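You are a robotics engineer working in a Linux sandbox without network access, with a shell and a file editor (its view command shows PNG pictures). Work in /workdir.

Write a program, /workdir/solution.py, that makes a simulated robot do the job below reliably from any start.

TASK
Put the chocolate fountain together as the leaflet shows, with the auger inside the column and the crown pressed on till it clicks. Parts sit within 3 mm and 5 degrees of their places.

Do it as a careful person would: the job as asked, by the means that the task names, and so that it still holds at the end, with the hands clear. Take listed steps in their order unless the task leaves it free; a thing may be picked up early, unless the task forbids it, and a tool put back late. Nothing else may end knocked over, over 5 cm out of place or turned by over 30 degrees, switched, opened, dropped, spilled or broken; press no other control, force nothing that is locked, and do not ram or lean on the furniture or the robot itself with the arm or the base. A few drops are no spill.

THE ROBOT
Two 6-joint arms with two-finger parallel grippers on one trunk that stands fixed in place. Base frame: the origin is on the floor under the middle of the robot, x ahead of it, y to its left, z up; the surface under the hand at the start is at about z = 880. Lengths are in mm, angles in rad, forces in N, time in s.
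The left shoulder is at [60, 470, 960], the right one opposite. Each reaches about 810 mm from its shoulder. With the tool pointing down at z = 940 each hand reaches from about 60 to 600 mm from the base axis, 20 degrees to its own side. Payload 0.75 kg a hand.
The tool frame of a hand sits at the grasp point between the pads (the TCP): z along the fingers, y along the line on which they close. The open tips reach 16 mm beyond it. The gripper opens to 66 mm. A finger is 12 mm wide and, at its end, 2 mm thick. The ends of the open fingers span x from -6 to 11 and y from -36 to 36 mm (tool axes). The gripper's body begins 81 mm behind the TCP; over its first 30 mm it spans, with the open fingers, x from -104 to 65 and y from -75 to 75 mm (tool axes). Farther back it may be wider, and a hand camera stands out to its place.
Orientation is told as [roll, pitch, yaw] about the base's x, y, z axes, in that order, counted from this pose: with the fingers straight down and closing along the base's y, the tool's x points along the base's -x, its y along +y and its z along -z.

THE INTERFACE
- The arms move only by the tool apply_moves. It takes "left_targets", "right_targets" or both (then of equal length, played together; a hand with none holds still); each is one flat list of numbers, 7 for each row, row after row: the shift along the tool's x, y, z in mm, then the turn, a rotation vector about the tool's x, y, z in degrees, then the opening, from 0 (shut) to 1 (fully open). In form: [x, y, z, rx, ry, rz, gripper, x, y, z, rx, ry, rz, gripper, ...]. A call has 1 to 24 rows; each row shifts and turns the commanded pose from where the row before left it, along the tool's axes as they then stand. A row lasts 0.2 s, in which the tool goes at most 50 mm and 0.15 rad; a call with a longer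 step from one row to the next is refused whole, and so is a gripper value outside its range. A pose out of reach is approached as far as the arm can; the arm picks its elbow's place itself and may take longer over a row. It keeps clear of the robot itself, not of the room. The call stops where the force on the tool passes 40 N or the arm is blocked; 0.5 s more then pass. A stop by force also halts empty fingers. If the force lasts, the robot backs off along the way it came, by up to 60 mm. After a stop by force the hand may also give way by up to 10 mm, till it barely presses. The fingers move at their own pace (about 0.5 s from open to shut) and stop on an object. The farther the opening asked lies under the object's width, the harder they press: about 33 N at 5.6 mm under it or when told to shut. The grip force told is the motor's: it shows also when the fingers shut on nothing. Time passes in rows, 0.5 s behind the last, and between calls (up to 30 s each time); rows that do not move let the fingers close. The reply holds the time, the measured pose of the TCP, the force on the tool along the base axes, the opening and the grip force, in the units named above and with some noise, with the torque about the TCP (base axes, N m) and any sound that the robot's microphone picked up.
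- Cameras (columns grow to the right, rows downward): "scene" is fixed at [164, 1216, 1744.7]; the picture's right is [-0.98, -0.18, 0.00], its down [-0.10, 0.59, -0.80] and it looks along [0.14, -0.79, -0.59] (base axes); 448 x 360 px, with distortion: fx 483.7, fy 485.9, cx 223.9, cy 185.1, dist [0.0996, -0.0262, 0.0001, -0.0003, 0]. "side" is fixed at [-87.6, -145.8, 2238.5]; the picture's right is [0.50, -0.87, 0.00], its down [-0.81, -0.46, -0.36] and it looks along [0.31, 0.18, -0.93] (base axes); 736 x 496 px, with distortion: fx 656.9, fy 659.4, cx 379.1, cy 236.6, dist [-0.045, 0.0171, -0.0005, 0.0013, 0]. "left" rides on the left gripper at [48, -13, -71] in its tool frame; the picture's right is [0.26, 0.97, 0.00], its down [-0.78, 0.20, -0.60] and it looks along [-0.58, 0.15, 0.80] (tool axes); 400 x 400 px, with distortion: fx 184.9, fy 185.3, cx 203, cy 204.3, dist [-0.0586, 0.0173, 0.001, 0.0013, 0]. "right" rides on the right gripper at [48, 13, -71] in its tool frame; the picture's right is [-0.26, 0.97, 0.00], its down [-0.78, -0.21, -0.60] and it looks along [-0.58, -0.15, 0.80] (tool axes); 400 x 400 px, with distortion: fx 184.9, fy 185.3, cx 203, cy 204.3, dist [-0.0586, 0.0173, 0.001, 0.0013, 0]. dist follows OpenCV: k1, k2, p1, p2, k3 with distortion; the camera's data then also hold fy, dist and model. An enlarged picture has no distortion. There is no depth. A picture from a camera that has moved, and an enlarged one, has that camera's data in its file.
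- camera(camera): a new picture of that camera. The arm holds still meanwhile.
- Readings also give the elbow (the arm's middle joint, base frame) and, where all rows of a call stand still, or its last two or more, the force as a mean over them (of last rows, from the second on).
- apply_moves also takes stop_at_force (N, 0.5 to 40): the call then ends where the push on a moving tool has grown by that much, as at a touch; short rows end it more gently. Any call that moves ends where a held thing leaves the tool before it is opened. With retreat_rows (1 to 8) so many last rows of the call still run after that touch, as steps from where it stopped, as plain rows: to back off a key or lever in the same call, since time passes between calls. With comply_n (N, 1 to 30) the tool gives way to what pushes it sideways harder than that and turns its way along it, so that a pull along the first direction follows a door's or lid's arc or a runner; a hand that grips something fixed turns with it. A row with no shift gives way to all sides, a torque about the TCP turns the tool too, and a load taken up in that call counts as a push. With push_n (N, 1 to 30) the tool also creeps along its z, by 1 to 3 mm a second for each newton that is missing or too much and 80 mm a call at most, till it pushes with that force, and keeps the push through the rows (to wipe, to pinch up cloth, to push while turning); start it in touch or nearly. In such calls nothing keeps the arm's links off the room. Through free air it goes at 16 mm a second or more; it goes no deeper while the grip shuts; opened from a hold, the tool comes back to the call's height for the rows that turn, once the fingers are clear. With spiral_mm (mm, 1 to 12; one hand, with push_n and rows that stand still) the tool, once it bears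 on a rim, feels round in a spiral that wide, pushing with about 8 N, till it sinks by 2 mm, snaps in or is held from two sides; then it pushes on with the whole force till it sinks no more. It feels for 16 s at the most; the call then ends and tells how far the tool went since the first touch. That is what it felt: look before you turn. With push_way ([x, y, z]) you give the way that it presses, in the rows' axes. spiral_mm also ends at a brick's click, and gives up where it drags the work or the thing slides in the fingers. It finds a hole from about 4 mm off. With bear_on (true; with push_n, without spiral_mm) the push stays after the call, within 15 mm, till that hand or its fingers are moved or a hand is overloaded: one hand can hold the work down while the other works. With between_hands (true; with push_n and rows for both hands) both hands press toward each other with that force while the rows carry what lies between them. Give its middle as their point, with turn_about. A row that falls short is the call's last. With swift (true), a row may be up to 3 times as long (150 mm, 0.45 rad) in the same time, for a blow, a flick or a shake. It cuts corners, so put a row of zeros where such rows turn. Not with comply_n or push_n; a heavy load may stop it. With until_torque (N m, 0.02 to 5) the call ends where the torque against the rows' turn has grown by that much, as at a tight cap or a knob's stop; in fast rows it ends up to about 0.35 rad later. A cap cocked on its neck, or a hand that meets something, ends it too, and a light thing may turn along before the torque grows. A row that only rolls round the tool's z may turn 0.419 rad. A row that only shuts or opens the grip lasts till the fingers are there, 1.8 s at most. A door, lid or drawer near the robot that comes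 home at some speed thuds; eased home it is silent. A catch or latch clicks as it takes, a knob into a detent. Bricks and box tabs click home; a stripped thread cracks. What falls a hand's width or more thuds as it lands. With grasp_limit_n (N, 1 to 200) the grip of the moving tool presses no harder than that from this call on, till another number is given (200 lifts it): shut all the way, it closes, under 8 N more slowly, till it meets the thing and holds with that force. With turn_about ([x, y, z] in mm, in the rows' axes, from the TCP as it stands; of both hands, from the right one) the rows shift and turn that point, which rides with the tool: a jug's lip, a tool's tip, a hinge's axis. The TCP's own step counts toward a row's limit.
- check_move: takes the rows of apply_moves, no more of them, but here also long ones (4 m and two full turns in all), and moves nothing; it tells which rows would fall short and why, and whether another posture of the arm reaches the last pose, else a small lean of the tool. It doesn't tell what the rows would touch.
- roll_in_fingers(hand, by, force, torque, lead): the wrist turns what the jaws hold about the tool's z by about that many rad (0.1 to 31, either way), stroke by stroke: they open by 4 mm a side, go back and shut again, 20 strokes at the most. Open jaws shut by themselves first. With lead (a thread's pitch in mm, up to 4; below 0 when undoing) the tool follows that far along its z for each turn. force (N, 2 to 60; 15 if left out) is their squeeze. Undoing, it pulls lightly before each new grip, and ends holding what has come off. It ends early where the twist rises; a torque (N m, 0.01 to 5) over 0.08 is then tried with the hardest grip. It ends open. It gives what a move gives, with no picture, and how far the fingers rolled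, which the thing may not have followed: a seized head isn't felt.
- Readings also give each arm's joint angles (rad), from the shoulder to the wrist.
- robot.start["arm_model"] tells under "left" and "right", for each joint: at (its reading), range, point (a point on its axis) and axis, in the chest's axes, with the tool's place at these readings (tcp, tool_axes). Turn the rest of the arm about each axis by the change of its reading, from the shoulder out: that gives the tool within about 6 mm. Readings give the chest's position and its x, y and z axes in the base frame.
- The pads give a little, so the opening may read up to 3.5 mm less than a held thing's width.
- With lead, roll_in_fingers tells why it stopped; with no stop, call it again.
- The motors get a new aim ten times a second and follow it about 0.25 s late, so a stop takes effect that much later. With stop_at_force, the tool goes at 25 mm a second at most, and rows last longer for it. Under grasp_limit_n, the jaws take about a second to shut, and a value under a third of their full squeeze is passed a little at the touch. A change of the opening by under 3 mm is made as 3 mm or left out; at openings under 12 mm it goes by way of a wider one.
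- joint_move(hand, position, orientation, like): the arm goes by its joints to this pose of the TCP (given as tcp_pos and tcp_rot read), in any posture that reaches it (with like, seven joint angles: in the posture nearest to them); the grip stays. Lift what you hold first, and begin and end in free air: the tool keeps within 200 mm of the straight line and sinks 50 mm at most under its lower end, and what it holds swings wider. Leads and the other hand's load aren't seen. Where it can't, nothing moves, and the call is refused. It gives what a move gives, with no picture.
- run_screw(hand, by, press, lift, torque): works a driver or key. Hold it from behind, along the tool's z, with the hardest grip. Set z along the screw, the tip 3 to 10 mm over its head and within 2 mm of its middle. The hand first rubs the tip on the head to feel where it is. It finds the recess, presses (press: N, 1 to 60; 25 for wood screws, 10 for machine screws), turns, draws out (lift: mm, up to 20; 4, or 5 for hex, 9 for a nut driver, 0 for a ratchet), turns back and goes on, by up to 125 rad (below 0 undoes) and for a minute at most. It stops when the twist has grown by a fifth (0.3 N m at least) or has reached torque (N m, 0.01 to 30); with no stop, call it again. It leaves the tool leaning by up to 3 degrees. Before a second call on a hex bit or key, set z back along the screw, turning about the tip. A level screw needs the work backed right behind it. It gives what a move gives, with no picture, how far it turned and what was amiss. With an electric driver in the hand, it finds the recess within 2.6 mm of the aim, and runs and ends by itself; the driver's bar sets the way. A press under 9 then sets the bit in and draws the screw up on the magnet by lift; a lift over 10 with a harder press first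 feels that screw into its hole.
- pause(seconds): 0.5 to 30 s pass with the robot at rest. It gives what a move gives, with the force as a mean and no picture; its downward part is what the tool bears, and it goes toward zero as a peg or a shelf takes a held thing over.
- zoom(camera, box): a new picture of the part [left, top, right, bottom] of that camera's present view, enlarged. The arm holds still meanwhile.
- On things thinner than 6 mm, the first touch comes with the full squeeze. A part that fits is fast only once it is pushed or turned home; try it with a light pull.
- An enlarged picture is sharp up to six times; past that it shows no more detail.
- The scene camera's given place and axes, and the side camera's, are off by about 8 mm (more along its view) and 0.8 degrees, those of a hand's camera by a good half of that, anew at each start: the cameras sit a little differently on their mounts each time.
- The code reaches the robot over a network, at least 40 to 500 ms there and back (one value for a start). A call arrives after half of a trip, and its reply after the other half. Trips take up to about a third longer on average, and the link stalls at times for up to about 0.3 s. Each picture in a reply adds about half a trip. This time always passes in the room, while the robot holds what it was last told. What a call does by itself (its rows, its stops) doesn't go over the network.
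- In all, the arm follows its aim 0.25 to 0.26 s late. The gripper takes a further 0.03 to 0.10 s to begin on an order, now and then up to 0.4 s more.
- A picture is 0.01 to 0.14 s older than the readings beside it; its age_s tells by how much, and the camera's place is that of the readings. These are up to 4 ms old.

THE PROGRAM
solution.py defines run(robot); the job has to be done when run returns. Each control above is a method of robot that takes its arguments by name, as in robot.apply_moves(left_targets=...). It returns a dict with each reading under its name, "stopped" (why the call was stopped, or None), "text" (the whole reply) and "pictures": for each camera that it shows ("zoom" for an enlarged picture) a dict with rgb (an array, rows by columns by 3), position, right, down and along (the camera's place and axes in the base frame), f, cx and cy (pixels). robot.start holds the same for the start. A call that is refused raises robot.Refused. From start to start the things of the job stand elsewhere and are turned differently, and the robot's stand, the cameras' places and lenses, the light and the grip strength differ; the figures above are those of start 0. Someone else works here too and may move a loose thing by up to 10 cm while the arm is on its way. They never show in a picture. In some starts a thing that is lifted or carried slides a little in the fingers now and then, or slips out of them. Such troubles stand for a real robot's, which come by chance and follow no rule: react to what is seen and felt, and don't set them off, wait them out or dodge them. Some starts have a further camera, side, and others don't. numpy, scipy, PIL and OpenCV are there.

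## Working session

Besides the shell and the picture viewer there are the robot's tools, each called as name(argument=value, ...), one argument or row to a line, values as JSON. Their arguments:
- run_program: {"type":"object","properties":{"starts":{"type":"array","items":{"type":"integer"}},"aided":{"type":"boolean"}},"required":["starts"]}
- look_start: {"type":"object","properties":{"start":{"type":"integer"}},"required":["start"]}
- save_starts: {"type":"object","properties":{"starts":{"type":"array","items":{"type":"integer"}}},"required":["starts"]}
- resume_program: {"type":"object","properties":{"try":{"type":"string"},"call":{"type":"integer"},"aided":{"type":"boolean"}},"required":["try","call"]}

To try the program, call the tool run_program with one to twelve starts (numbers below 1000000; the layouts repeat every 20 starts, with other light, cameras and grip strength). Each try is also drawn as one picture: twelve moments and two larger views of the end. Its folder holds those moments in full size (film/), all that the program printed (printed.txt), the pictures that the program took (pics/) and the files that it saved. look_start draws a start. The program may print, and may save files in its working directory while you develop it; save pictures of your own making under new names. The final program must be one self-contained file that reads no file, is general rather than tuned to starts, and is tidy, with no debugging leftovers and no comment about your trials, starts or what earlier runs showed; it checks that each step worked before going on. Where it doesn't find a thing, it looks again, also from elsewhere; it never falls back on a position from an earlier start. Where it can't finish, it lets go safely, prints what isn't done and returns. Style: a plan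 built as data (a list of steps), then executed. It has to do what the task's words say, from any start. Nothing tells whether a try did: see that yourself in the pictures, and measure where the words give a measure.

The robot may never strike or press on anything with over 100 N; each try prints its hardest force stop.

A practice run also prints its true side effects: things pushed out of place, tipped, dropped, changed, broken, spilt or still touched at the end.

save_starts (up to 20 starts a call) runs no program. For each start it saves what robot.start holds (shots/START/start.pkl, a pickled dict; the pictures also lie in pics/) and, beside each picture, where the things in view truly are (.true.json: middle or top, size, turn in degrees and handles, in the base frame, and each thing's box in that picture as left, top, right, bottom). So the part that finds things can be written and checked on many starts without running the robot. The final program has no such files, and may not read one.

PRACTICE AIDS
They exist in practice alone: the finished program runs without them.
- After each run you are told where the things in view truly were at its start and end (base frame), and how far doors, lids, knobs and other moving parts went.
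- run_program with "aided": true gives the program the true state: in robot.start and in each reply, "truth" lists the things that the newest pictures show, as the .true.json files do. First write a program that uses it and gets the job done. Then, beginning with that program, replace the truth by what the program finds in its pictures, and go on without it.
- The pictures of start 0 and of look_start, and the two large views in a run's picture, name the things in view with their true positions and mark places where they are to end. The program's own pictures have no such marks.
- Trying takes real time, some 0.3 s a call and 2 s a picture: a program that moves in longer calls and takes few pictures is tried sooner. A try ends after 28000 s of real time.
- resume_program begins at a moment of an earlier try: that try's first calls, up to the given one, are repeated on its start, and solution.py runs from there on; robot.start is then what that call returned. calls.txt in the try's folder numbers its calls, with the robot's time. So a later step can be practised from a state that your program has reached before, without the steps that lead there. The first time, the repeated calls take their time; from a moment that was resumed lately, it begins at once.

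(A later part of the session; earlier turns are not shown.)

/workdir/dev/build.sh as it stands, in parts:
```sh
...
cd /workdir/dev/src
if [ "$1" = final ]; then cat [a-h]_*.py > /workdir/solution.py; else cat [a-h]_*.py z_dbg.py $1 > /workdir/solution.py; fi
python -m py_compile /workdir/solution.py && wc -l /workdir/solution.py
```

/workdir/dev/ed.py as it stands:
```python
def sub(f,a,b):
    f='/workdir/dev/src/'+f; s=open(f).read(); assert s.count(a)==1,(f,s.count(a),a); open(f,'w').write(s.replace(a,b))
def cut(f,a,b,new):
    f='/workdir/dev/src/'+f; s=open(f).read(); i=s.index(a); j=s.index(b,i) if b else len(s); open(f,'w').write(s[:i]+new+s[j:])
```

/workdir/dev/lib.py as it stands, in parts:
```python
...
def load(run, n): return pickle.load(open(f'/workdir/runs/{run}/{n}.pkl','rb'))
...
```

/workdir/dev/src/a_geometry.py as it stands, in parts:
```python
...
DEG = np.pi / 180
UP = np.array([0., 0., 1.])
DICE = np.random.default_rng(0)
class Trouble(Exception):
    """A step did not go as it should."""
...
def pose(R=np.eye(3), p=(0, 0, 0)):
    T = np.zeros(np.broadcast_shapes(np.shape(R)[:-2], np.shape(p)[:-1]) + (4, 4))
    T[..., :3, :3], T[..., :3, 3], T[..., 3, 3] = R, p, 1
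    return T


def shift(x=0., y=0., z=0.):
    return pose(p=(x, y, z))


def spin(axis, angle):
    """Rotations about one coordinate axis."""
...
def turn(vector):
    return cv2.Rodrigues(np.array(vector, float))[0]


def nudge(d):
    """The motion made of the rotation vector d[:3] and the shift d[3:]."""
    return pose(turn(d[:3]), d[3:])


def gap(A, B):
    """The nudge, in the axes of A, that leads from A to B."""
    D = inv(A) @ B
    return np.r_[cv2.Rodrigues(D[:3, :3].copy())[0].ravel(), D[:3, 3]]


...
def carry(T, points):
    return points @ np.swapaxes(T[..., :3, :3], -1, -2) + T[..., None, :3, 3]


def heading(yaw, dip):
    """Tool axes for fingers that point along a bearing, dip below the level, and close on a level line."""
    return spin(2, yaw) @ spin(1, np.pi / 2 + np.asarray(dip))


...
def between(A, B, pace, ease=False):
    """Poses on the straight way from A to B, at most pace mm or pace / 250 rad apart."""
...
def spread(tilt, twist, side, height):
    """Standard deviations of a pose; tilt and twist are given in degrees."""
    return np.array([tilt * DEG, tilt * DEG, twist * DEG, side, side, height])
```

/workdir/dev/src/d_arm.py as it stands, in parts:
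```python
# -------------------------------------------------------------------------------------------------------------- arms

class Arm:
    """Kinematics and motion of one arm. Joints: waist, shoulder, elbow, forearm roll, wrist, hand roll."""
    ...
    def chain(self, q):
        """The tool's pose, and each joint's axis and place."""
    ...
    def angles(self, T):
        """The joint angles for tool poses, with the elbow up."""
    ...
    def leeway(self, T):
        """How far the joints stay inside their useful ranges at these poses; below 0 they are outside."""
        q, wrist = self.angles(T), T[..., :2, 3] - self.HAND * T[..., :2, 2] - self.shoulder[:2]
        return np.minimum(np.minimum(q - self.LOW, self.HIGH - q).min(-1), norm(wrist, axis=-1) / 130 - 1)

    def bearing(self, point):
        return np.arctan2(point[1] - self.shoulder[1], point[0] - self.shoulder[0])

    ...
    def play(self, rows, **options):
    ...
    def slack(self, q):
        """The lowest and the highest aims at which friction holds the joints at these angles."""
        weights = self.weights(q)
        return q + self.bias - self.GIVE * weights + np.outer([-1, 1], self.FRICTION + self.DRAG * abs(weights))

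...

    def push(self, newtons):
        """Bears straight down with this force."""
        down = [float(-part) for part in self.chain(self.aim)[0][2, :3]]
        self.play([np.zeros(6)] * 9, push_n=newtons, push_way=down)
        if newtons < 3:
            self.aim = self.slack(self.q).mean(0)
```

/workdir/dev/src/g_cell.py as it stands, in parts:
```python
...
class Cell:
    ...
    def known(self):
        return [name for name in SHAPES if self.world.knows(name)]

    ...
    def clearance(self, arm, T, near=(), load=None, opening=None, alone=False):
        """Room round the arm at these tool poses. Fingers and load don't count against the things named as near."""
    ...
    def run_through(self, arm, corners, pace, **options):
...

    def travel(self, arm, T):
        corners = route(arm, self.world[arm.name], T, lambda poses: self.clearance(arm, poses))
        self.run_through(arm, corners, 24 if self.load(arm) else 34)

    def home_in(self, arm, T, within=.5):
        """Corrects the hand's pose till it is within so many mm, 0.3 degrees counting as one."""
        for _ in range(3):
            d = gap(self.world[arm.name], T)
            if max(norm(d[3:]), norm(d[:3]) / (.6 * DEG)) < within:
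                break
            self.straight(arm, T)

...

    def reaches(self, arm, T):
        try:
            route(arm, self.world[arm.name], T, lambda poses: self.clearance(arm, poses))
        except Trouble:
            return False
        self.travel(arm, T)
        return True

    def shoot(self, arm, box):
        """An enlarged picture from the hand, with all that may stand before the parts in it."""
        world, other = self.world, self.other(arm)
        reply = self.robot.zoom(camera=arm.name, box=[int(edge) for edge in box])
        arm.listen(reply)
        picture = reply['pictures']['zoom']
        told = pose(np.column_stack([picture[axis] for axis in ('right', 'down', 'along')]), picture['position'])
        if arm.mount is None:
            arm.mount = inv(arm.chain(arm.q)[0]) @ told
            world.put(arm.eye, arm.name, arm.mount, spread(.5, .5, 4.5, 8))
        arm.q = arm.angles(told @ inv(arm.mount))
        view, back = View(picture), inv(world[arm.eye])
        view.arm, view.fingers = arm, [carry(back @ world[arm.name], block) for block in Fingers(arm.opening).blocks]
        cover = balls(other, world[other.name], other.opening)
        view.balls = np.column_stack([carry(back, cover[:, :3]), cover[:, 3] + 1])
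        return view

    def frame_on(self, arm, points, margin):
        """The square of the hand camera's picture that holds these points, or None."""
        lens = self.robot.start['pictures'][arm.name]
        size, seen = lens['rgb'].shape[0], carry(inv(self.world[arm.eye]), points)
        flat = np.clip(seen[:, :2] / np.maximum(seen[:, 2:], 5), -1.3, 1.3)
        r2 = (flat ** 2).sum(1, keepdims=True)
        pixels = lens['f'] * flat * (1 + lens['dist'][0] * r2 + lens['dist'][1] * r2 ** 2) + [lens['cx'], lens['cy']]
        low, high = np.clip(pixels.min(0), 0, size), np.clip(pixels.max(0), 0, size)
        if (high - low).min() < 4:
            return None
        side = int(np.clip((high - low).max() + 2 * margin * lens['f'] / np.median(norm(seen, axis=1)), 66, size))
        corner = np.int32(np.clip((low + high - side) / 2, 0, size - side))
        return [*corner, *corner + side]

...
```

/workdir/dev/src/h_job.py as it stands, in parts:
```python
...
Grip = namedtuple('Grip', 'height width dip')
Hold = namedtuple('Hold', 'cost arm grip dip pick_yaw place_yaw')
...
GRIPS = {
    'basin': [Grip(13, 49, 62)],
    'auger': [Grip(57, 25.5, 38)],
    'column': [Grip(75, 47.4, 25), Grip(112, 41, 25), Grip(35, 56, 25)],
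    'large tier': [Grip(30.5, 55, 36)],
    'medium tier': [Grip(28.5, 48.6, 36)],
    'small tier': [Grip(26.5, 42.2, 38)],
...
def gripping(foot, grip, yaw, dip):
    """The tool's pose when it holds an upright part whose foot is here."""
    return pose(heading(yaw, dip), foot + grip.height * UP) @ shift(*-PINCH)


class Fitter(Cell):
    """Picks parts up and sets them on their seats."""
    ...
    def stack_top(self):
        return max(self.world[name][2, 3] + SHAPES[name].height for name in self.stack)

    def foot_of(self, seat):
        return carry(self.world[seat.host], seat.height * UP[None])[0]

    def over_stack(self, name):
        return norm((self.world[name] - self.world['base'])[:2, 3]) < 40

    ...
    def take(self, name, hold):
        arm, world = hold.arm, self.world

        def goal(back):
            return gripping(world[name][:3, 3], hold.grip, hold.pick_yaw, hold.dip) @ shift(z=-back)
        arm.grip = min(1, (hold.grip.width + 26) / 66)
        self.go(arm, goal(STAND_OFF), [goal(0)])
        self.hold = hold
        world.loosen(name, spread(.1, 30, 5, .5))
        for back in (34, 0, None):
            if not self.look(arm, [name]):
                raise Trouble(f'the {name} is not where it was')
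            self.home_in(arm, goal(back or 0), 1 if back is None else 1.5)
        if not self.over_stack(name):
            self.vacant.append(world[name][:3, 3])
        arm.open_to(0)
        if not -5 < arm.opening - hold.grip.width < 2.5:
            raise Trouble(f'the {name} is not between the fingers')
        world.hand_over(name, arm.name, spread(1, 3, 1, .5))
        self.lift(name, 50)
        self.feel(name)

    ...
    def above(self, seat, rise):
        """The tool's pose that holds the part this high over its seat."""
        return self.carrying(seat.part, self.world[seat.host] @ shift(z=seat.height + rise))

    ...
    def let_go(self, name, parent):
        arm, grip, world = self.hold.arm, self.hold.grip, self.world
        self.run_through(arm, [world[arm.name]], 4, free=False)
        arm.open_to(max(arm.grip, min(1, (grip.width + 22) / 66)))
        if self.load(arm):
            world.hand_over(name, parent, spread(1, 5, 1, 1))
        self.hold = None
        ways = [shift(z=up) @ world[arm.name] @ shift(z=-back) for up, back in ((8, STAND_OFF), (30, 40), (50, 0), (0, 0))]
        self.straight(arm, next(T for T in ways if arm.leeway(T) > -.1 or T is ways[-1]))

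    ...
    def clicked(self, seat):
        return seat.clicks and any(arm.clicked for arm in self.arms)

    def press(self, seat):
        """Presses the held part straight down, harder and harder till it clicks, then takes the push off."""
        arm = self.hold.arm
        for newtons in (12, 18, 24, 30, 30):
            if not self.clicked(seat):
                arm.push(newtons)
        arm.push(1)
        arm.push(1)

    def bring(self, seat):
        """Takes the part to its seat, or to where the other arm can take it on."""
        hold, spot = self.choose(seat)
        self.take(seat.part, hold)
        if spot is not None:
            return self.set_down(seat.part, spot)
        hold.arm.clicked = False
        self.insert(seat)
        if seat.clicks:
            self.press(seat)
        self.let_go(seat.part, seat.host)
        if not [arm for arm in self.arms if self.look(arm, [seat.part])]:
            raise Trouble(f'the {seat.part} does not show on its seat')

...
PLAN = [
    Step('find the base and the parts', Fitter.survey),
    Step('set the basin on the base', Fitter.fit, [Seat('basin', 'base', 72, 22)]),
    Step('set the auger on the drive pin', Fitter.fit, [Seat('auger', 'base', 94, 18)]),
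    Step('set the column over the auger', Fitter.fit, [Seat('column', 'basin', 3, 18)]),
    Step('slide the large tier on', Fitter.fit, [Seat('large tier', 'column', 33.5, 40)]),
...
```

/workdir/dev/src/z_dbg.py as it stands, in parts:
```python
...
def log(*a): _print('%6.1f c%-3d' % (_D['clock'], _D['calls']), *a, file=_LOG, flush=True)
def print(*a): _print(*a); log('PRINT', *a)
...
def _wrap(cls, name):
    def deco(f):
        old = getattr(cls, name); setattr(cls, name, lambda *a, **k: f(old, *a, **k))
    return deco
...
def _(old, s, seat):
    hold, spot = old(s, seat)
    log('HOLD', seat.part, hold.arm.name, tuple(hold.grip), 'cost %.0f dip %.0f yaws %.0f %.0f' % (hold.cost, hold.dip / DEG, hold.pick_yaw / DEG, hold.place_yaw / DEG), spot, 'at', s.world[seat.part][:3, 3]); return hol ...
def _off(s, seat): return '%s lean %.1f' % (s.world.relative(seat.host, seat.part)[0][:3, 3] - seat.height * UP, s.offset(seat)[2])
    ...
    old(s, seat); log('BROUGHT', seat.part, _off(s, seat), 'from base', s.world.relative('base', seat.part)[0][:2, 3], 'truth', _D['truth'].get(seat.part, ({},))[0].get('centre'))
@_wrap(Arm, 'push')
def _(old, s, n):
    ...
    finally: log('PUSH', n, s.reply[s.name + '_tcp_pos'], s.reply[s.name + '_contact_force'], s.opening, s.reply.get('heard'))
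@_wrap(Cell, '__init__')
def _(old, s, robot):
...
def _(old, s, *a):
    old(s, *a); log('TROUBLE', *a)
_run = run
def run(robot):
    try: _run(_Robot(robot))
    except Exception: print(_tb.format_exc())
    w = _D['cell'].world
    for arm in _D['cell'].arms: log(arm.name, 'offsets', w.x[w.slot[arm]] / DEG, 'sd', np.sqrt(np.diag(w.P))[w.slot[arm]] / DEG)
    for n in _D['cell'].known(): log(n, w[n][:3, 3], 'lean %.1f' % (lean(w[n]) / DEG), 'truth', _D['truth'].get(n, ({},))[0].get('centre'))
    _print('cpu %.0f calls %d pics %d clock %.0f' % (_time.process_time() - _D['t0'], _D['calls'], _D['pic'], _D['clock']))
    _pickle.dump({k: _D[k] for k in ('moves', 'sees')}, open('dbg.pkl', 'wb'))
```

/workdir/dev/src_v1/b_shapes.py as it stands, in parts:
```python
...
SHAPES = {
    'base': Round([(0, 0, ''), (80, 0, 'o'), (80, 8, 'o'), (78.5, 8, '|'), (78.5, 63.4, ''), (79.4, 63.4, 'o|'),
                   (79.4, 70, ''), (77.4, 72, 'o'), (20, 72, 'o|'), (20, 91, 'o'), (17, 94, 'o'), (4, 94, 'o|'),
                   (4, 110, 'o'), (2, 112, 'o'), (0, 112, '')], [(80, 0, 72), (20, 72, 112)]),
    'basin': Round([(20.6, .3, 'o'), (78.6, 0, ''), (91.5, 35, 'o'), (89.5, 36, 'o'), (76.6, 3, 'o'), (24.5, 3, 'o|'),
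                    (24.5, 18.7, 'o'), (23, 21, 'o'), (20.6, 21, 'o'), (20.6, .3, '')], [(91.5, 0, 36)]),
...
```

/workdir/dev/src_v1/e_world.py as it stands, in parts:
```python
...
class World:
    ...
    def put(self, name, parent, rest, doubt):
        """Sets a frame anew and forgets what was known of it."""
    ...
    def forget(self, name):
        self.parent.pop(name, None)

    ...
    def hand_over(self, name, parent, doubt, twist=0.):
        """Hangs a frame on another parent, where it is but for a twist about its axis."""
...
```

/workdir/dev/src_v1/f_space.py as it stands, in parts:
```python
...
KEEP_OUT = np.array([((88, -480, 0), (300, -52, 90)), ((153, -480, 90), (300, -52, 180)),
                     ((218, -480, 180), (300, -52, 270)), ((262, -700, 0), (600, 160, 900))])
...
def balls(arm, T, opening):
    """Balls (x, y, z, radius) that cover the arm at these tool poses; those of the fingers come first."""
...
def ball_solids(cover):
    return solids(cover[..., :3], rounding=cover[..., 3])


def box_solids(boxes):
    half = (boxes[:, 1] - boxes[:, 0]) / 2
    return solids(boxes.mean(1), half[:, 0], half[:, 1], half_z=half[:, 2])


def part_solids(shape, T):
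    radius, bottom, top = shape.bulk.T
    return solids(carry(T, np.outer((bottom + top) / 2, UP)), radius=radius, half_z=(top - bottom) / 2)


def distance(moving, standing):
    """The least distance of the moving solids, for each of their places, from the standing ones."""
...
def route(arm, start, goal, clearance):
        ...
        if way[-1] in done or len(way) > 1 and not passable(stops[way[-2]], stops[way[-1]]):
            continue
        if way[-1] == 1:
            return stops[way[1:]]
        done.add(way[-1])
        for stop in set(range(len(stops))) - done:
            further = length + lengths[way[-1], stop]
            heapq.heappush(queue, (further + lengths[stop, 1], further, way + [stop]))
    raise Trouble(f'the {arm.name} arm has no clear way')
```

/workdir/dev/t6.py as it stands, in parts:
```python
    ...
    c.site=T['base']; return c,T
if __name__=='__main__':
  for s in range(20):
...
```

```bash
cd /workdir/dev; python - <<'EOF'
from ed import *
cut('d_arm.py',"    def push(self","\n\n# ------",'''    def command(self, T):
        """Sets the commanded pose outright, as for pressing."""
        last, rows = self.chain(self.aim)[0], []
        for via in between(last, T, 8):
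            d, last = gap(last, via), via
            rows.append([*d[3:], *d[:3] / DEG])
        self.aim = self.angles(T)
        self.play(rows + [np.zeros(6)])

    def relax(self):
        """Takes all push off the hand."""
        self.command(self.chain(self.slack(self.q).mean(0))[0])
''')
cut('h_job.py',"    def press(self","    def bring",'''    def press(self, seat):
        """Presses the held part straight down, harder and harder till it clicks. The hand is kept from giving way."""
        arm = self.hold.arm
        start = arm.chain(arm.q)[0]
        for _ in range(30):
            if self.clicked(seat) or arm.reply[arm.name + '_contact_force'][2] > 34:
                return
            now = arm.chain(arm.q)[0]
            arm.command(shift(*(start - now)[:2, 3], -3) @ arm.chain(arm.aim)[0] @ pose(turn(gap(now, start)[:3])))

''')
sub('h_job.py',"        self.run_through(arm, [world[arm.name]], 4, free=False)\n        arm.open_to","        arm.relax()\n        arm.open_to")
cut('z_dbg.py',"@_wrap(Arm, 'push')","@_wrap(Cell, '__init__')",'''@_wrap(Arm, 'command')
def _(old, s, T):
    try: old(s, T)
    finally: log('  cmd', T[:3, 3], s.reply[s.name + '_tcp_pos'], s.reply[s.name + '_tcp_rot'], s.reply[s.name + '_contact_force'], s.opening, s.reply.get('heard'))
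@_wrap(Fitter, 'press')
def _(old, s, seat):
    a = s.hold.arm; p = np.array(a.reply[a.name + '_tcp_pos']); old(s, seat); log('PRESS', a.reply[a.name + '_tcp_pos'] - p, a.reply[a.name + '_contact_force'], s.clicked(seat))
def _state(c, tag):
    w = c.world; k = lambda n: ('ARM', n.name) if isinstance(n, Arm) else n
    _D.setdefault('states', []).append(_copy.deepcopy(dict(tag=tag, call=_D['calls'], x=w.x, P=w.P, slot={k(n): v for n, v in w.slot.items()}, parent={k(n): k(v) for n, v in w.parent.items()}, rest={k(n): v for n, v in w.rest.items()},
        arms=[{a: v for a, v in vars(arm).items() if a not in ('robot', 'reply')} for arm in c.arms], hold=c.hold and tuple(c.hold._replace(arm=c.hold.arm.name, grip=tuple(c.hold.grip))),
        other={a: v for a, v in vars(c).items() if a not in ('robot', 'arms', 'left', 'right', 'world', 'hold')}, goal=_D.get('goal'))))
_route = route
def route(arm, start, goal, clearance):
    _D['goal'] = (arm.name, goal); return _route(arm, start, goal, clearance)
''')
sub('z_dbg.py',"    old(s, *a); log('TROUBLE', *a)","    old(s, *a); log('TROUBLE', *a); _state(_D['cell'], a[0])")
sub('z_dbg.py',"    hold, spot = old(s, seat)\n","    _state(s, 'choose ' + seat.part); hold, spot = old(s, seat)\n")
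sub('z_dbg.py',"for k in ('moves', 'sees')}","for k in ('moves', 'sees', 'states')}")
EOF
cat >> lib.py <<'EOF'
def truth(s):
    T={}
    for f in glob.glob(f'/workdir/shots/{s}/pics/*.true.json'):
        for t in json.load(open(f))['things']:
            if 'fountain' in t['name']: T[t['name'].replace('fountain ','')]=np.r_[t['centre'][:2],t['foot_top_z'][0]]
    return T
def fake(s):
    r=types.SimpleNamespace(start=pickle.load(open(f'/workdir/shots/{s}/start.pkl','rb')))
    c=Fitter(r); T=truth(s)
    for n,p in T.items(): c.world.put(n,'counter',shift(*p-880*UP),spread(1,1,1,1))
    c.site=T['base']; return c,T
def restore(c,S):
    S=copy.deepcopy(S); w=c.world; k=lambda n: getattr(c,n[1]) if isinstance(n,tuple) else n
    w.x,w.P=S['x'],S['P']; w.slot={k(n):v for n,v in S['slot'].items()}; w.parent={k(n):k(v) for n,v in S['parent'].items()}; w.rest={k(n):v for n,v in S['rest'].items()}
    for a,v in zip(c.arms,S['arms']): vars(a).update(v)
    vars(c).update(S['other']); h=S['hold']; c.hold=h and Hold(h[0],getattr(c,h[1]),Grip(*h[2]),*h[3:]); return c
def state(run,i):
    S=load(run,'dbg')['states']; S=S[i] if isinstance(i,int) else [s for s in S if i in s['tag']][0]
    return restore(fake(0)[0],S),S
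SEATS=[st.arguments[0] for st in PLAN if st.arguments]
EOF
cat > t16.py <<'EOF'
from lib import *
def seat(c,n):
    for st in SEATS[:n]:
        c.world.put(st.part,st.host,shift(z=st.height),spread(1,1,1,1)); c.stack.append(st.part)
c,T=fake(8); seat(c,3); a=c.left
c.right.q=c.right.angles(pose(heading(.1,55*DEG),(330,-440,1230)))
h=Hold(0,a,GRIPS['large tier'][0],40*DEG,-9*DEG,-56*DEG); c.hold=h
G=gripping(T['large tier'],h.grip,h.pick_yaw,h.dip); a.q=a.angles(G); a.opening=55; c.world.hand_over('large tier','left',spread(1,1,1,1))
a.q=a.angles(shift(z=46)@G); goal=c.above(SEATS[3],c.stack_top()+15-c.foot_of(SEATS[3])[2])
for z in range(0,300,30):
    P=shift(z=z)@G; print(z,a.angles(P),a.leeway(P),c.clearance(a,P))
print(a.angles(goal),a.leeway(goal),c.clearance(a,goal))
c,T=fake(6); seat(c,4); a=c.right; c.left.q=c.left.angles(pose(heading(-.1,55*DEG),(330,440,1230))); c.world.forget('medium tier')
for z in range(0,300,30):
    P=pose(heading(0,36*DEG),(290,-297,990+z)); print(z,a.angles(P),a.leeway(P),c.clearance(a,P))
EOF
python t16.py; grep HOLD ../runs/015_start6/log.txt | tail -1
```

```text
0 [-1.05  0.79  1.03  0.87  0.89 -1.31] 0.35501883049949146 -6.999999999999819
30 [-1.05  0.77  0.98  0.83  0.94 -1.24] 0.3839873878158033 8.381375557513593
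60 [-1.05  0.75  0.92  0.79  1.   -1.17] 0.4032095413249047 18.321453383317504
90 [-1.05  0.74  0.83  0.75  1.07 -1.09] 0.3284358327643695 20.51123560045312
120 [-1.05  0.75  0.71  0.71  1.15 -1.01] 0.2093778215536446 26.640397629489346
150 [-1.05  0.79  0.53  0.68  1.26 -0.91] 0.02770467318928882 51.28070578548342
180 [-1.05  0.91  0.2   0.65  1.43 -0.78] -0.3026 79.6850725409554
210 [-1.05  0.87  0.2   0.64  1.46 -0.75] -0.3026 88.47020736902604
240 [-1.05  0.83  0.2   0.64  1.49 -0.73] -0.3026 94.51123560045312
270 [-1.05  0.79  0.2   0.64  1.52 -0.71] -0.3026 98.57166760649008
[-0.51  0.13  1.25 -0.43  1.    0.56] 0.7479399025099065 14.999999999999954
0 [ 1.2  -0.44  2.53 -1.12  0.99  1.83] 0.36633158531390286 -28.0
30 [ 1.2  -0.5   2.46 -1.05  1.05  1.7 ] 0.43043371593398105 -28.0
60 [ 1.2  -0.54  2.38 -1.    1.11  1.58] 0.43043371593398105 -12.702170939355483
90 [ 1.2  -0.57  2.3  -0.95  1.17  1.48] 0.43043371593398105 5.371489696200342
120 [ 1.2  -0.58  2.2  -0.92  1.24  1.39] 0.43043371593398105 35.37148969620034
150 [ 1.2  -0.58  2.1  -0.9   1.3   1.31] 0.43043371593398105 65.37148969620034
180 [ 1.2  -0.57  2.   -0.88  1.36  1.23] 0.43043371593398105 95.37148969620034
210 [ 1.2  -0.55  1.88 -0.87  1.42  1.15] 0.43043371593398105 111.18156243068523
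240 [ 1.2  -0.52  1.76 -0.86  1.48  1.08] 0.43043371593398105 110.1285480725121
270 [ 1.2  -0.49  1.63 -0.85  1.54  1.01] 0.43043371593398105 108.72070164110565
 292.2 c277 HOLD medium tier right (28.5, 48.6, 36) cost 5 dip 36 yaws -2 47 None at [ 377.57 -301.84  884.16]Traceback (most recent call last):
  File "<stdin>", line 2, in <module>
  File "/workdir/dev/ed.py", line 4, in cut
    f='/workdir/dev/src/'+f; s=open(f).read(); i=s.index(a); j=s.index(b,i) if b else len(s); open(f,'w').write(s[:i]+new+s[j:])
                                                               ~~~~~~~^^^^^
ValueError: substring not found
```

```bash
cd /workdir/dev; python - <<'EOF'
from ed import *
cut('d_arm.py',"    def push(self",None,'''    def command(self, T):
        """Sets the commanded pose outright, as for pressing."""
        last, rows = self.chain(self.aim)[0], []
        for via in between(last, T, 8):
            d, last = gap(last, via), via
            rows.append([*d[3:], *d[:3] / DEG])
        self.aim = self.angles(T)
        self.play(rows + [np.zeros(6)])

    def relax(self):
        """Takes all push off the hand."""
        self.command(self.chain(self.slack(self.q).mean(0))[0])


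''')
cut('h_job.py',"    def press(self","    def bring",'''    def press(self, seat):
        """Presses the held part straight down, harder and harder till it clicks. The hand is kept from giving way."""
        arm = self.hold.arm
        start = arm.chain(arm.q)[0]
        for _ in range(30):
            if self.clicked(seat) or arm.reply[arm.name + '_contact_force'][2] > 34:
                return
            now = arm.chain(arm.q)[0]
            arm.command(shift(*(start - now)[:2, 3], -3) @ arm.chain(arm.aim)[0] @ pose(turn(gap(now, start)[:3])))

''')
sub('h_job.py',"        self.run_through(arm, [world[arm.name]], 4, free=False)\n        arm.open_to","        arm.relax()\n        arm.open_to")
cut('z_dbg.py',"@_wrap(Arm, 'push')","@_wrap(Cell, '__init__')",'''@_wrap(Arm, 'command')
def _(old, s, T):
    try: old(s, T)
    finally: log('  cmd', T[:3, 3], s.reply[s.name + '_tcp_pos'], s.reply[s.name + '_tcp_rot'], s.reply[s.name + '_contact_force'], s.opening, s.reply.get('heard'))
@_wrap(Fitter, 'press')
def _(old, s, seat):
    a = s.hold.arm; p = np.array(a.reply[a.name + '_tcp_pos']); old(s, seat); log('PRESS', a.reply[a.name + '_tcp_pos'] - p, a.reply[a.name + '_contact_force'], s.clicked(seat))
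def _state(c, tag):
    w = c.world; k = lambda n: ('ARM', n.name) if isinstance(n, Arm) else n
    _D.setdefault('states', []).append(_copy.deepcopy(dict(tag=tag, call=_D['calls'], x=w.x, P=w.P, slot={k(n): v for n, v in w.slot.items()}, parent={k(n): k(v) for n, v in w.parent.items()}, rest={k(n): v for n, v in w.rest.items()},
        arms=[{a: v for a, v in vars(arm).items() if a not in ('robot', 'reply')} for arm in c.arms], hold=c.hold and tuple(c.hold._replace(arm=c.hold.arm.name, grip=tuple(c.hold.grip))),
        other={a: v for a, v in vars(c).items() if a not in ('robot', 'arms', 'left', 'right', 'world', 'hold')}, goal=_D.get('goal'))))
_route = route
def route(arm, start, goal, clearance):
    _D['goal'] = (arm.name, goal); return _route(arm, start, goal, clearance)
''')
sub('z_dbg.py',"    old(s, *a); log('TROUBLE', *a)","    old(s, *a); log('TROUBLE', *a); _state(_D['cell'], a[0])")
sub('z_dbg.py',"    hold, spot = old(s, seat)\n","    _state(s, 'choose ' + seat.part); hold, spot = old(s, seat)\n")
sub('z_dbg.py',"for k in ('moves', 'sees')}","for k in ('moves', 'sees', 'states')}")
cut('f_space.py',"def route(",None,'''def route(arm, start, goal, clearance):
    """Corners of a short way from start to goal that stays within reach and keeps clear of things."""
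    for margin, slope, count in ((25, .2, 100), (25, .15, 300), (14, 0, 300)):
        corners = search_way(arm, start, goal, clearance, margin, slope, count)
        if corners is not None:
            return corners
    raise Trouble(f'the {arm.name} arm has no clear way')


def search_way(arm, start, goal, clearance, margin, slope, count):
    """Links random stops. Next to a tight start or goal, the room that is needed grows by the slope to the margin."""
    ends = np.array([start, goal])
    room, leeway = clearance(ends), min(0, arm.leeway(ends).min() - .03)

    def passable(A, B):
        way = between(A, B, 12)
        away = norm(way[:, None, :3, 3] - ends[:, :3, 3], axis=2)
        needed = np.minimum((room + np.maximum(slope * away, .5 * (away - 100))).min(1) - 2, margin)
        return (arm.leeway(way) > leeway).all() and (clearance(way) > needed).all()

    stops = [start, goal]
    for share in np.clip(DICE.uniform(-.25, 1.25, count), 0, 1):
        T = start @ nudge(share * gap(start, goal))
        inward = (arm.shoulder - T[:3, 3]) * [1, 1, 0] * DICE.random() ** 2 * .6
        place = T[:3, 3] + inward + UP * DICE.uniform(-30, 240) + DICE.normal(0, 8 + 50 * np.sin(np.pi * share), 3)
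        swing = DICE.random() ** 2 * (arm.bearing(place) - np.arctan2(T[1, 2], T[0, 2]))
        stops.append(pose(spin(2, swing) @ T[:3, :3], place))
    stops = np.array(stops)
    stops = stops[(arm.leeway(stops) > 0) & (clearance(stops) > margin - 2) | (np.arange(len(stops)) < 2)]
    lengths = norm(stops[:, None, :3, 3] - stops[:, :3, 3], axis=2) + 40
    queue, done = [(0, 0, [0])], set()
    while queue:
        _, length, way = heapq.heappop(queue)
        if way[-1] in done or len(way) > 1 and not passable(stops[way[-2]], stops[way[-1]]):
            continue
        if way[-1] == 1:
            return stops[way[1:]]
        done.add(way[-1])
        for stop in set(range(len(stops))) - done:
            further = length + lengths[way[-1], stop]
            heapq.heappush(queue, (further + lengths[stop, 1], further, way + [stop]))
    return None


''')
cut('g_cell.py',"    def travel(self","    def home_in",'''    def reaches(self, arm, T):
        """Travels to a pose clear of all things, if there is a way."""
        corners = route(arm, self.world[arm.name], T, lambda poses: self.clearance(arm, poses))
        if corners is not None:
            self.run_through(arm, corners, 24 if self.load(arm) else 34)
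        return corners is not None

    def travel(self, arm, T):
        if not self.reaches(arm, T):
            raise Trouble(f'the {arm.name} arm has no clear way')

''')
cut('g_cell.py',"    def reaches(self, arm, T):\n        try:","    def shoot","")
sub('f_space.py',"    raise Trouble(f'the {arm.name} arm has no clear way')\n","    return None\n")
EOF
./build.sh
cat > sim.py <<'EOF'
# kinematic dry run of the planner with random troubles
from lib import *
import lib
class Sim(Fitter):
    def __init__(s,n,seed,move=.25,slip=.15):
        class R:
            start=pickle.load(open(f'/workdir/shots/{n}/start.pkl','rb'))
            def pause(_,seconds): return None
        super().__init__(R()); s.rng=np.random.default_rng(seed); s.T=truth(n); s.move,s.slip=move,slip; s.notes=[]; s.minroom=99
        for k,p in s.T.items(): s.world.put(k,'counter',shift(*p-880*UP),spread(1,1,1,1))
        s.site=s.T['base']; s.lost=None
        for a in s.arms:
            a.q=a.angles(pose(heading(-.1*a.side,55*DEG),(330,440*a.side,1230))); a.read=lambda r:None; a.relax=lambda:None
            def op(g,a=a): a.grip=g; a.opening=66*g if g else s.hold.grip.width-1
            a.open_to=op
    def run_through(s,arm,corners,pace,**k):
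        last=s.world[arm.name]
        for T in corners:
            l=arm.leeway(between(last,T,12)).min(); last=T
            if l<-.08: s.notes.append('leeway %.2f'%l)
        arm.q=arm.angles(corners[-1])
    def look(s,arm,names,*a,**k):
        n=names[0]
        if len(names)==1 and s.hold and not s.load(arm) and arm is s.hold.arm and not s.over_stack(n) and s.rng.random()<s.move/3:
            for _ in range(50):
                a=s.rng.uniform(0,7); p=s.world[n][:3,3]+s.rng.uniform(40,100)*np.array([np.cos(a),np.sin(a),0])
                me=part_solids(SHAPES[n],shift(*p)); others=np.vstack([part_solids(SHAPES[k],s.world[k]) for k in s.known() if k!=n]+[box_solids(KEEP_OUT+s.site),ball_solids(balls(arm,s.world[arm.name],66))])
                if distance(me,others)>10 and p[0]>230+SHAPES[n].radius: s.lost=p; s.notes.append('moved %s %s'%(n,p[:2].round())); return []
        return names
    def lift(s,name,rise):
        p=s.world[name][:3,3]; super().lift(name,rise)
        if rise and s.rng.random()<s.slip: s.lost=p; s.hold.arm.opening=0; raise Trouble('slip')
    def scan(s,arm,names):
        n=names[0]; d=carry(inv(s.world[arm.name]),s.lost[None])[0]-[48,0,-71]; d/=norm(d)
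        if d[2]>.8: s.world.put(n,'counter',shift(*s.lost-880*UP),spread(1,1,1,1))
    def press(s,seat): s.hold.arm.clicked=True
    def choose(s,seat):
        h,spot=super().choose(seat)
        if spot is not None: s.notes.append('relay '+seat.part)
        elif h.cost>45: s.notes.append('%s cost %.0f'%(seat.part,h.cost))
        return h,spot
    def watch(s,*a,**k):
        r=super().watch(*a,**k)
        if not r: s.notes.append('no watch '+a[1].part)
        return r
def trial(n,seed,**k):
    c=Sim(n,seed,**k); t0=time.time(); said=[]; lib.print=lambda t:said.append(t); ok='ok'
    try:
        for st in PLAN[1:]: st.action(c,*st.arguments)
    except Trouble as e: ok='FAIL '+str(e)
    said=sorted({t[14:-1] for t in said if 'slip' not in t and 'not where' not in t})
    return '%2d/%d %s %.0fs %s %s'%(n,seed,ok,time.time()-t0,said,[x for x in c.notes if ok!='ok' or not x.startswith('moved')]),c
if __name__=='__main__':
    for seed in range(int(sys.argv[1]),int(sys.argv[2])):
        for n in range(20):
            t,c=trial(n,seed*20+n,**(dict(move=0,slip=0) if seed==0 else {}))
            if not t.endswith('[] []') or 'FAIL' in t: print(t[:330],flush=True)
EOF
export OMP_NUM_THREADS=1 OPENBLAS_NUM_THREADS=1; (time python sim.py 0 1 > s0.txt 2>&1) 2>&1 | grep real & python sim.py 1 2 > s1.txt 2>&1; wait; cat s0.txt s1.txt
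```

```text
1362 /workdir/solution.py
real	2m30.902s
 0/0 ok 9s [] ['relay small tier']
 5/5 ok 9s [] ['relay column']
 6/6 ok 7s [] ['column cost 64']
 8/8 ok 11s [] ['relay small tier']
10/10 ok 10s [] ['relay small tier']
16/16 ok 9s [] ['relay small tier']
17/17 ok 6s [] ['large tier cost 45']
19/19 ok 9s [] ['relay small tier']
 0/20 ok 13s [] ['relay small tier']
 5/25 ok 12s [] ['relay column']
 6/26 ok 8s [] ['column cost 64']
 8/28 ok 13s [] ['relay small tier']
10/30 ok 9s [] ['relay small tier']
16/36 ok 14s [] ['relay small tier', 'relay small tier', 'relay small tier']
17/37 ok 11s [] ['large tier cost 45', 'large tier cost 46']
19/39 ok 14s [] ['relay small tier', 'crown cost 51']
```

```bash
cd /workdir/dev; export OMP_NUM_THREADS=1 OPENBLAS_NUM_THREADS=1; nohup python sim.py 2 7 > s2.txt 2>&1 &
```

```text
(no output)
```

run_program(
  starts=[25,26,28,30,36,37],
  aided=true,
)

```text
start 25: the program ran to its end; ended at 628 s after 440 calls; force stops 0; side effects: none; picture: runs/016_start25/film.png
truly, at the start (base frame, mm): fountain base middle [440.0, -50.0, 936.0], turned -90.0 degrees; fountain basin middle [395.0, 257.0, 903.0], turned -89.0 degrees; fountain auger middle [346.0, 116.0, 961.0], turned -89.0 degrees; fountain column middle [592.0, -26.0, 966.0], turned 50.0 degrees; large fountain tier middle [448.0, -248.0, 903.0], turned -91.0 degrees; medium fountain tier middle [343.0, -381.0, 902.0], turned -95.0 degrees; small fountain tier middle [468.0, -397.0, 901.0], turned -91.0 degrees; fountain crown middle [318.0, -205.0, 899.0], turned -67.0 degrees; ramekin middle [420.0, 510.0, 903.0], turned -90.0 degrees; blue tray middle [405.0, -311.0, 886.0], turned -91.0 degrees; ramekin middle [550.0,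 520.0, 903.0], turned -90.0 degrees; wooden spoon middle [310.0, 750.0, 888.0], turned -87.0 degrees; nut mill crank middle [600.0, 692.0, 1052.0], turned to 0.0 degrees (shut 0.0, open 360.0); blue tray middle [404.0, 217.0, 891.0], turned -89.0 degrees; leaflet middle [628.0, -315.0, 1013.0], turned -90.0 degrees; kitchen scale tare button middle [564.0, 285.0, 899.0], slid to -0.0 (shut 0.0, open 2.0)
truly, at the end (base frame, mm): fountain base middle [440.0, -50.0, 936.0], turned -90.0 degrees; fountain basin middle [441.0, -50.0, 970.0], turned -89.0 degrees; fountain auger middle [440.0, -50.0, 1050.0], turned -61.0 degrees; fountain column middle [441.0, -50.0, 1042.0], turned 58.0 degrees; large fountain tier middle [442.0, -50.0, 1008.0], turned -83.0 degrees; medium fountain tier middle [441.0, -50.0, 1051.0], turned -24.0 degrees; small fountain tier middle [441.0, -50.0, 1090.0], turned -24.0 degrees; fountain crown middle [441.0, -50.0, 1130.0], turned -31.0 degrees; ramekin middle [420.0, 510.0, 903.0], turned -90.0 degrees; blue tray middle [405.0, -311.0, 886.0], turned -91.0 degrees; jar lid middle [600.0, -580.0, 972.0], turned -80.0 degrees; ramekin middle [550.0, 520.0, 903.0], turned -90.0 degrees; nut mill crank middle [600.0, 692.0, 1052.0], turned to 0.0 degrees (shut 0.0, open 360.0); blue tray middle [404.0, 217.0, 891.0], turned -89.0 degrees; leaflet middle [628.0, -315.0, 1013.0], turned -90.0 degrees; kitchen scale tare button middle [564.0, 285.0, 899.0], slid to -0.0 (shut 0.0, open 2.0)
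truly, parts that move: nut mill crank turns from 0 (shut) to 360 (open) degrees: 0 at the start, 0 to 0 on the way, 0 at the end; kitchen scale tare button slides from 0 (shut) to 2 (open) mm: -0 at the start, -0 to -0 on the way, -0 at the end; left pantry counter cupboard door turns from 0 (shut) to 94 (open) degrees: 0 at the start, 0 to 0 on the way, 0 at the end; top right pantry counter drawer slides from 0 (shut) to 705 (open) mm: 0 at the start, 0 to 0 on the way, 0 at the end; middle pantry counter cupboard door turns from 0 (shut) to 94 (open) degrees: 0 at the start, 0 to 0 on the way, 0 at the end
The fountain is put together.
cpu 40 calls 440 pics 200 clock 628

start 26: the program ran to its end; ended at 488 s after 411 calls; force stops 0; side effects: none; picture: runs/016_start26/film.png
truly, at the start (base frame, mm): fountain base middle [490.0, 0.0, 936.0], turned -90.0 degrees; fountain basin middle [444.0, 320.0, 903.0], turned -87.0 degrees; fountain auger middle [399.0, 178.0, 961.0], turned -87.0 degrees; fountain column middle [641.0, 12.0, 966.0], turned 26.0 degrees; large fountain tier middle [477.0, -191.0, 903.0], turned -91.0 degrees; medium fountain tier middle [377.0, -299.0, 902.0], turned -91.0 degrees; small fountain tier middle [499.0, -340.0, 901.0], turned -91.0 degrees; fountain crown middle [360.0, -169.0, 899.0], turned -91.0 degrees; blue tray middle [434.0, -255.0, 886.0], turned -91.0 degrees; blue tray middle [454.0, 281.0, 891.0], turned -87.0 degrees; leaflet middle [678.0, -265.0, 1013.0], turned -90.0 degrees
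truly, at the end (base frame, mm): fountain base middle [490.0, 0.0, 936.0], turned -90.0 degrees; fountain basin middle [491.0, 0.0, 970.0], turned -93.0 degrees; fountain auger middle [490.0, 0.0, 1050.0], turned -63.0 degrees; fountain column middle [491.0, 0.0, 1042.0], turned 28.0 degrees; large fountain tier middle [492.0, -1.0, 1008.0], turned -124.0 degrees; medium fountain tier middle [491.0, 0.0, 1051.0], turned -39.0 degrees; small fountain tier middle [491.0, -1.0, 1090.0], turned -31.0 degrees; fountain crown middle [491.0, 0.0, 1130.0], turned -59.0 degrees; ramekin middle [470.0, 560.0, 903.0], turned -90.0 degrees; blue tray middle [454.0, 281.0, 891.0], turned -87.0 degrees; blue tray middle [434.0, -255.0, 886.0], turned -91.0 degrees; jar lid middle [650.0, -530.0, 972.0], turned -80.0 degrees; ramekin middle [600.0, 570.0, 903.0], turned -90.0 degrees; kitchen scale tare button middle [614.0, 335.0, 899.0], slid to -0.0 (shut 0.0, open 2.0)
truly, parts that move: kitchen scale tare button slides from 0 (shut) to 2 (open) mm: -0 at the start, -0 to -0 on the way, -0 at the end; top right pantry counter drawer slides from 0 (shut) to 705 (open) mm: 0 at the start, 0 to 0 on the way, 0 at the end; middle pantry counter cupboard door turns from 0 (shut) to 94 (open) degrees: 0 at the start, 0 to 0 on the way, 0 at the end
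The fountain is put together.
cpu 38 calls 411 pics 195 clock 488

start 28: the program ran to its end; ended at 511 s after 470 calls; force stops 0; side effects: none; picture: runs/016_start28/film.png
truly, at the start (base frame, mm): fountain base middle [490.0, 150.0, 936.0], turned -90.0 degrees; fountain basin middle [437.0, 463.0, 903.0], turned -86.0 degrees; fountain auger middle [394.0, 321.0, 961.0], turned -86.0 degrees; fountain column middle [469.0, 319.0, 971.0], turned -101.0 degrees; large fountain tier middle [488.0, -28.0, 903.0], turned -92.0 degrees; medium fountain tier middle [387.0, -134.0, 902.0], turned -92.0 degrees; small fountain tier middle [507.0, -177.0, 901.0], turned -92.0 degrees; fountain crown middle [371.0, -4.0, 899.0], turned -92.0 degrees; blue tray middle [444.0, -91.0, 886.0], turned -92.0 degrees; blue tray middle [447.0, 424.0, 891.0], turned -86.0 degrees; leaflet middle [678.0, -115.0, 1013.0], turned -90.0 degrees
truly, at the end (base frame, mm): fountain base middle [490.0, 150.0, 936.0], turned -90.0 degrees; fountain basin middle [490.0, 151.0, 970.0], turned -122.0 degrees; fountain auger middle [490.0, 150.0, 1050.0], turned -148.0 degrees; fountain column middle [490.0, 151.0, 1042.0], turned -67.0 degrees; large fountain tier middle [489.0, 151.0, 1008.0], turned -128.0 degrees; medium fountain tier middle [490.0, 151.0, 1051.0], turned -87.0 degrees; small fountain tier middle [490.0, 151.0, 1090.0], turned -73.0 degrees; fountain crown middle [490.0, 151.0, 1130.0], turned -102.0 degrees; blue tray middle [447.0, 424.0, 891.0], turned -86.0 degrees; jar lid middle [650.0, -380.0, 972.0], turned -80.0 degrees; kitchen scale tare button middle [614.0, 485.0, 899.0], slid to -0.0 (shut 0.0, open 2.0); popping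 corn jar middle [650.0, -380.0, 927.0], turned -80.0 degrees
truly, parts that move: kitchen scale tare button slides from 0 (shut) to 2 (open) mm: -0 at the start, -0 to -0 on the way, -0 at the end; top right pantry counter drawer slides from 0 (shut) to 705 (open) mm: 0 at the start, 0 to 0 on the way, 0 at the end; middle pantry counter cupboard door turns from 0 (shut) to 94 (open) degrees: 0 at the start, 0 to 0 on the way, 0 at the end
The fountain is put together.
cpu 39 calls 470 pics 226 clock 510

start 30: the program ran to its end; ended at 572 s after 471 calls; force stops 0; side effects: none; picture: runs/016_start30/film.png
truly, at the start (base frame, mm): fountain base middle [440.0, 100.0, 936.0], turned -90.0 degrees; fountain basin middle [389.0, 405.0, 903.0], turned -86.0 degrees; fountain auger middle [346.0, 262.0, 961.0], turned -86.0 degrees; fountain column middle [618.0, 151.0, 966.0], turned -46.0 degrees; large fountain tier middle [452.0, -101.0, 903.0], turned -90.0 degrees; medium fountain tier middle [354.0, -210.0, 902.0], turned -90.0 degrees; small fountain tier middle [476.0, -249.0, 901.0], turned -90.0 degrees; fountain crown middle [333.0, -60.0, 899.0], turned -149.0 degrees; blue tray middle [410.0, -165.0, 886.0], turned -90.0 degrees; blue tray middle [400.0, 366.0, 891.0], turned -86.0 degrees; leaflet middle [628.0, -165.0, 1013.0], turned -90.0 degrees
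truly, at the end (base frame, mm): fountain base middle [440.0, 100.0, 936.0], turned -90.0 degrees; fountain basin middle [441.0, 99.0, 970.0], turned -120.0 degrees; fountain auger middle [440.0, 100.0, 1050.0], turned -95.0 degrees; fountain column middle [441.0, 98.0, 1042.0], turned -31.0 degrees; large fountain tier middle [441.0, 98.0, 1008.0], turned -108.0 degrees; medium fountain tier middle [441.0, 98.0, 1051.0], turned -98.0 degrees; small fountain tier middle [441.0, 98.0, 1090.0], turned -54.0 degrees; fountain crown middle [441.0, 98.0, 1130.0], turned -160.0 degrees; blue tray middle [400.0, 366.0, 891.0], turned -86.0 degrees; jar lid middle [600.0, -430.0, 972.0], turned -80.0 degrees; kitchen scale tare button middle [564.0, 435.0, 899.0], slid to -0.0 (shut 0.0, open 2.0); ramekin middle [420.0, 660.0, 903.0], turned -90.0 degrees; popping corn jar middle [600.0, -430.0, 927.0], turned -80.0 degrees
truly, parts that move: kitchen scale tare button slides from 0 (shut) to 2 (open) mm: -0 at the start, -0 to -0 on the way, -0 at the end; top right pantry counter drawer slides from 0 (shut) to 705 (open) mm: 0 at the start, 0 to 0 on the way, 0 at the end; middle pantry counter cupboard door turns from 0 (shut) to 94 (open) degrees: 0 at the start, 0 to 0 on the way, 0 at the end
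The fountain is put together.
cpu 42 calls 471 pics 226 clock 572

start 36: the program ran to its end; ended at 837 s after 539 calls; force stops 0; side effects: none; picture: runs/016_start36/film.png
truly, at the start (base frame, mm): fountain base middle [490.0, 150.0, 936.0], turned -90.0 degrees; fountain basin middle [447.0, 470.0, 903.0], turned -90.0 degrees; fountain auger middle [396.0, 329.0, 961.0], turned -90.0 degrees; fountain column middle [528.0, 333.0, 971.0], turned -90.0 degrees; large fountain tier middle [498.0, -53.0, 903.0], turned -91.0 degrees; medium fountain tier middle [398.0, -160.0, 902.0], turned -91.0 degrees; small fountain tier middle [519.0, -201.0, 901.0], turned -91.0 degrees; fountain crown middle [381.0, -30.0, 899.0], turned -91.0 degrees; blue tray middle [455.0, -116.0, 886.0], turned -91.0 degrees; blue tray middle [455.0, 430.0, 891.0], turned -90.0 degrees; leaflet middle [681.0, -113.0, 1013.0], turned -90.0 degrees
truly, at the end (base frame, mm): fountain base middle [490.0, 150.0, 936.0], turned -90.0 degrees; fountain basin middle [491.0, 150.0, 970.0], turned -127.0 degrees; fountain auger middle [490.0, 150.0, 1050.0], turned -103.0 degrees; fountain column middle [491.0, 149.0, 1042.0], turned -40.0 degrees; large fountain tier middle [491.0, 149.0, 1008.0], turned -107.0 degrees; medium fountain tier middle [491.0, 149.0, 1051.0], turned -110.0 degrees; small fountain tier middle [491.0, 149.0, 1090.0], turned -68.0 degrees; fountain crown middle [491.0, 149.0, 1130.0], turned -101.0 degrees; blue tray middle [455.0, 430.0, 891.0], turned -90.0 degrees; jar lid middle [650.0, -380.0, 972.0], turned -80.0 degrees; kitchen scale tare button middle [614.0, 485.0, 899.0], slid to -0.0 (shut 0.0, open 2.0)
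truly, parts that move: kitchen scale tare button slides from 0 (shut) to 2 (open) mm: -0 at the start, -0 to -0 on the way, -0 at the end; left pantry counter cupboard door turns from 0 (shut) to 94 (open) degrees: 0 at the start, 0 to 0 on the way, 0 at the end; top right pantry counter drawer slides from 0 (shut) to 705 (open) mm: 0 at the start, 0 to 0 on the way, 0 at the end; middle pantry counter cupboard door turns from 0 (shut) to 94 (open) degrees: 0 at the start, 0 to 0 on the way, 0 at the end
Taking stock: the left arm stopped: stopped in row 8 (left hand): the held thing left the tool; the commanded pose is now the measured one.
The fountain is put together.
cpu 43 calls 539 pics 270 clock 837

start 37: the program ran to its end; ended at 335 s after 267 calls; force stops 0; side effects: none; picture: runs/016_start37/film.png
truly, at the start (base frame, mm): fountain base middle [490.0, 50.0, 936.0], turned -90.0 degrees; fountain basin middle [429.0, 365.0, 903.0], turned -89.0 degrees; fountain auger middle [378.0, 224.0, 961.0], turned -89.0 degrees; fountain column middle [676.0, 155.0, 966.0], turned 25.0 degrees; large fountain tier middle [481.0, -144.0, 903.0], turned -89.0 degrees; medium fountain tier middle [386.0, -255.0, 902.0], turned -89.0 degrees; small fountain tier middle [508.0, -291.0, 901.0], turned -89.0 degrees; fountain crown middle [363.0, -126.0, 899.0], turned -89.0 degrees; blue tray middle [440.0, -209.0, 886.0], turned -89.0 degrees; blue tray middle [437.0, 325.0, 891.0], turned -89.0 degrees
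truly, at the end (base frame, mm): fountain base middle [490.0, 50.0, 936.0], turned -90.0 degrees; fountain basin middle [491.0, 50.0, 970.0], turned -118.0 degrees; fountain auger middle [490.0, 50.0, 1050.0], turned -64.0 degrees; fountain column middle [491.0, 51.0, 1042.0], turned 18.0 degrees; large fountain tier middle [481.0, -144.0, 903.0], turned -89.0 degrees; medium fountain tier middle [386.0, -255.0, 902.0], turned -89.0 degrees; small fountain tier middle [508.0, -291.0, 901.0], turned -89.0 degrees; fountain crown middle [363.0, -126.0, 899.0], turned -89.0 degrees; blue tray middle [437.0, 325.0, 891.0], turned -89.0 degrees; ramekin middle [470.0, 610.0, 903.0], turned -90.0 degrees; jar lid middle [650.0, -480.0, 972.0], turned -80.0 degrees; blue tray middle [440.0, -209.0, 886.0], turned -89.0 degrees; kitchen scale tare button middle [614.0, 385.0, 899.0], slid to -0.0 (shut 0.0, open 2.0); popping corn jar middle [650.0, -480.0, 927.0], turned -80.0 degrees
truly, parts that move: kitchen scale tare button slides from 0 (shut) to 2 (open) mm: -0 at the start, -0 to -0 on the way, -0 at the end
Taking stock: no arm can bring the large tier to its seat.
Taking stock: no arm can bring the large tier to its seat.
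Taking stock: no arm can bring the large tier to its seat.
Taking stock: no arm can bring the large tier to its seat.
Taking stock: no arm can bring the large tier to its seat.
Taking stock: no arm can bring the large tier to its seat.
Taking stock: no arm can bring the large tier to its seat.
Taking stock: no arm can bring the large tier to its seat.
Taking stock: no arm can bring the large tier to its seat.
Stopped: the large tier does not get onto its seat. Not done: slide the large tier on; slide the medium tier on; slide the small tier on; press the crown on till it clicks; take the hands clear.
cpu 30 calls 267 pics 144 clock 335
```

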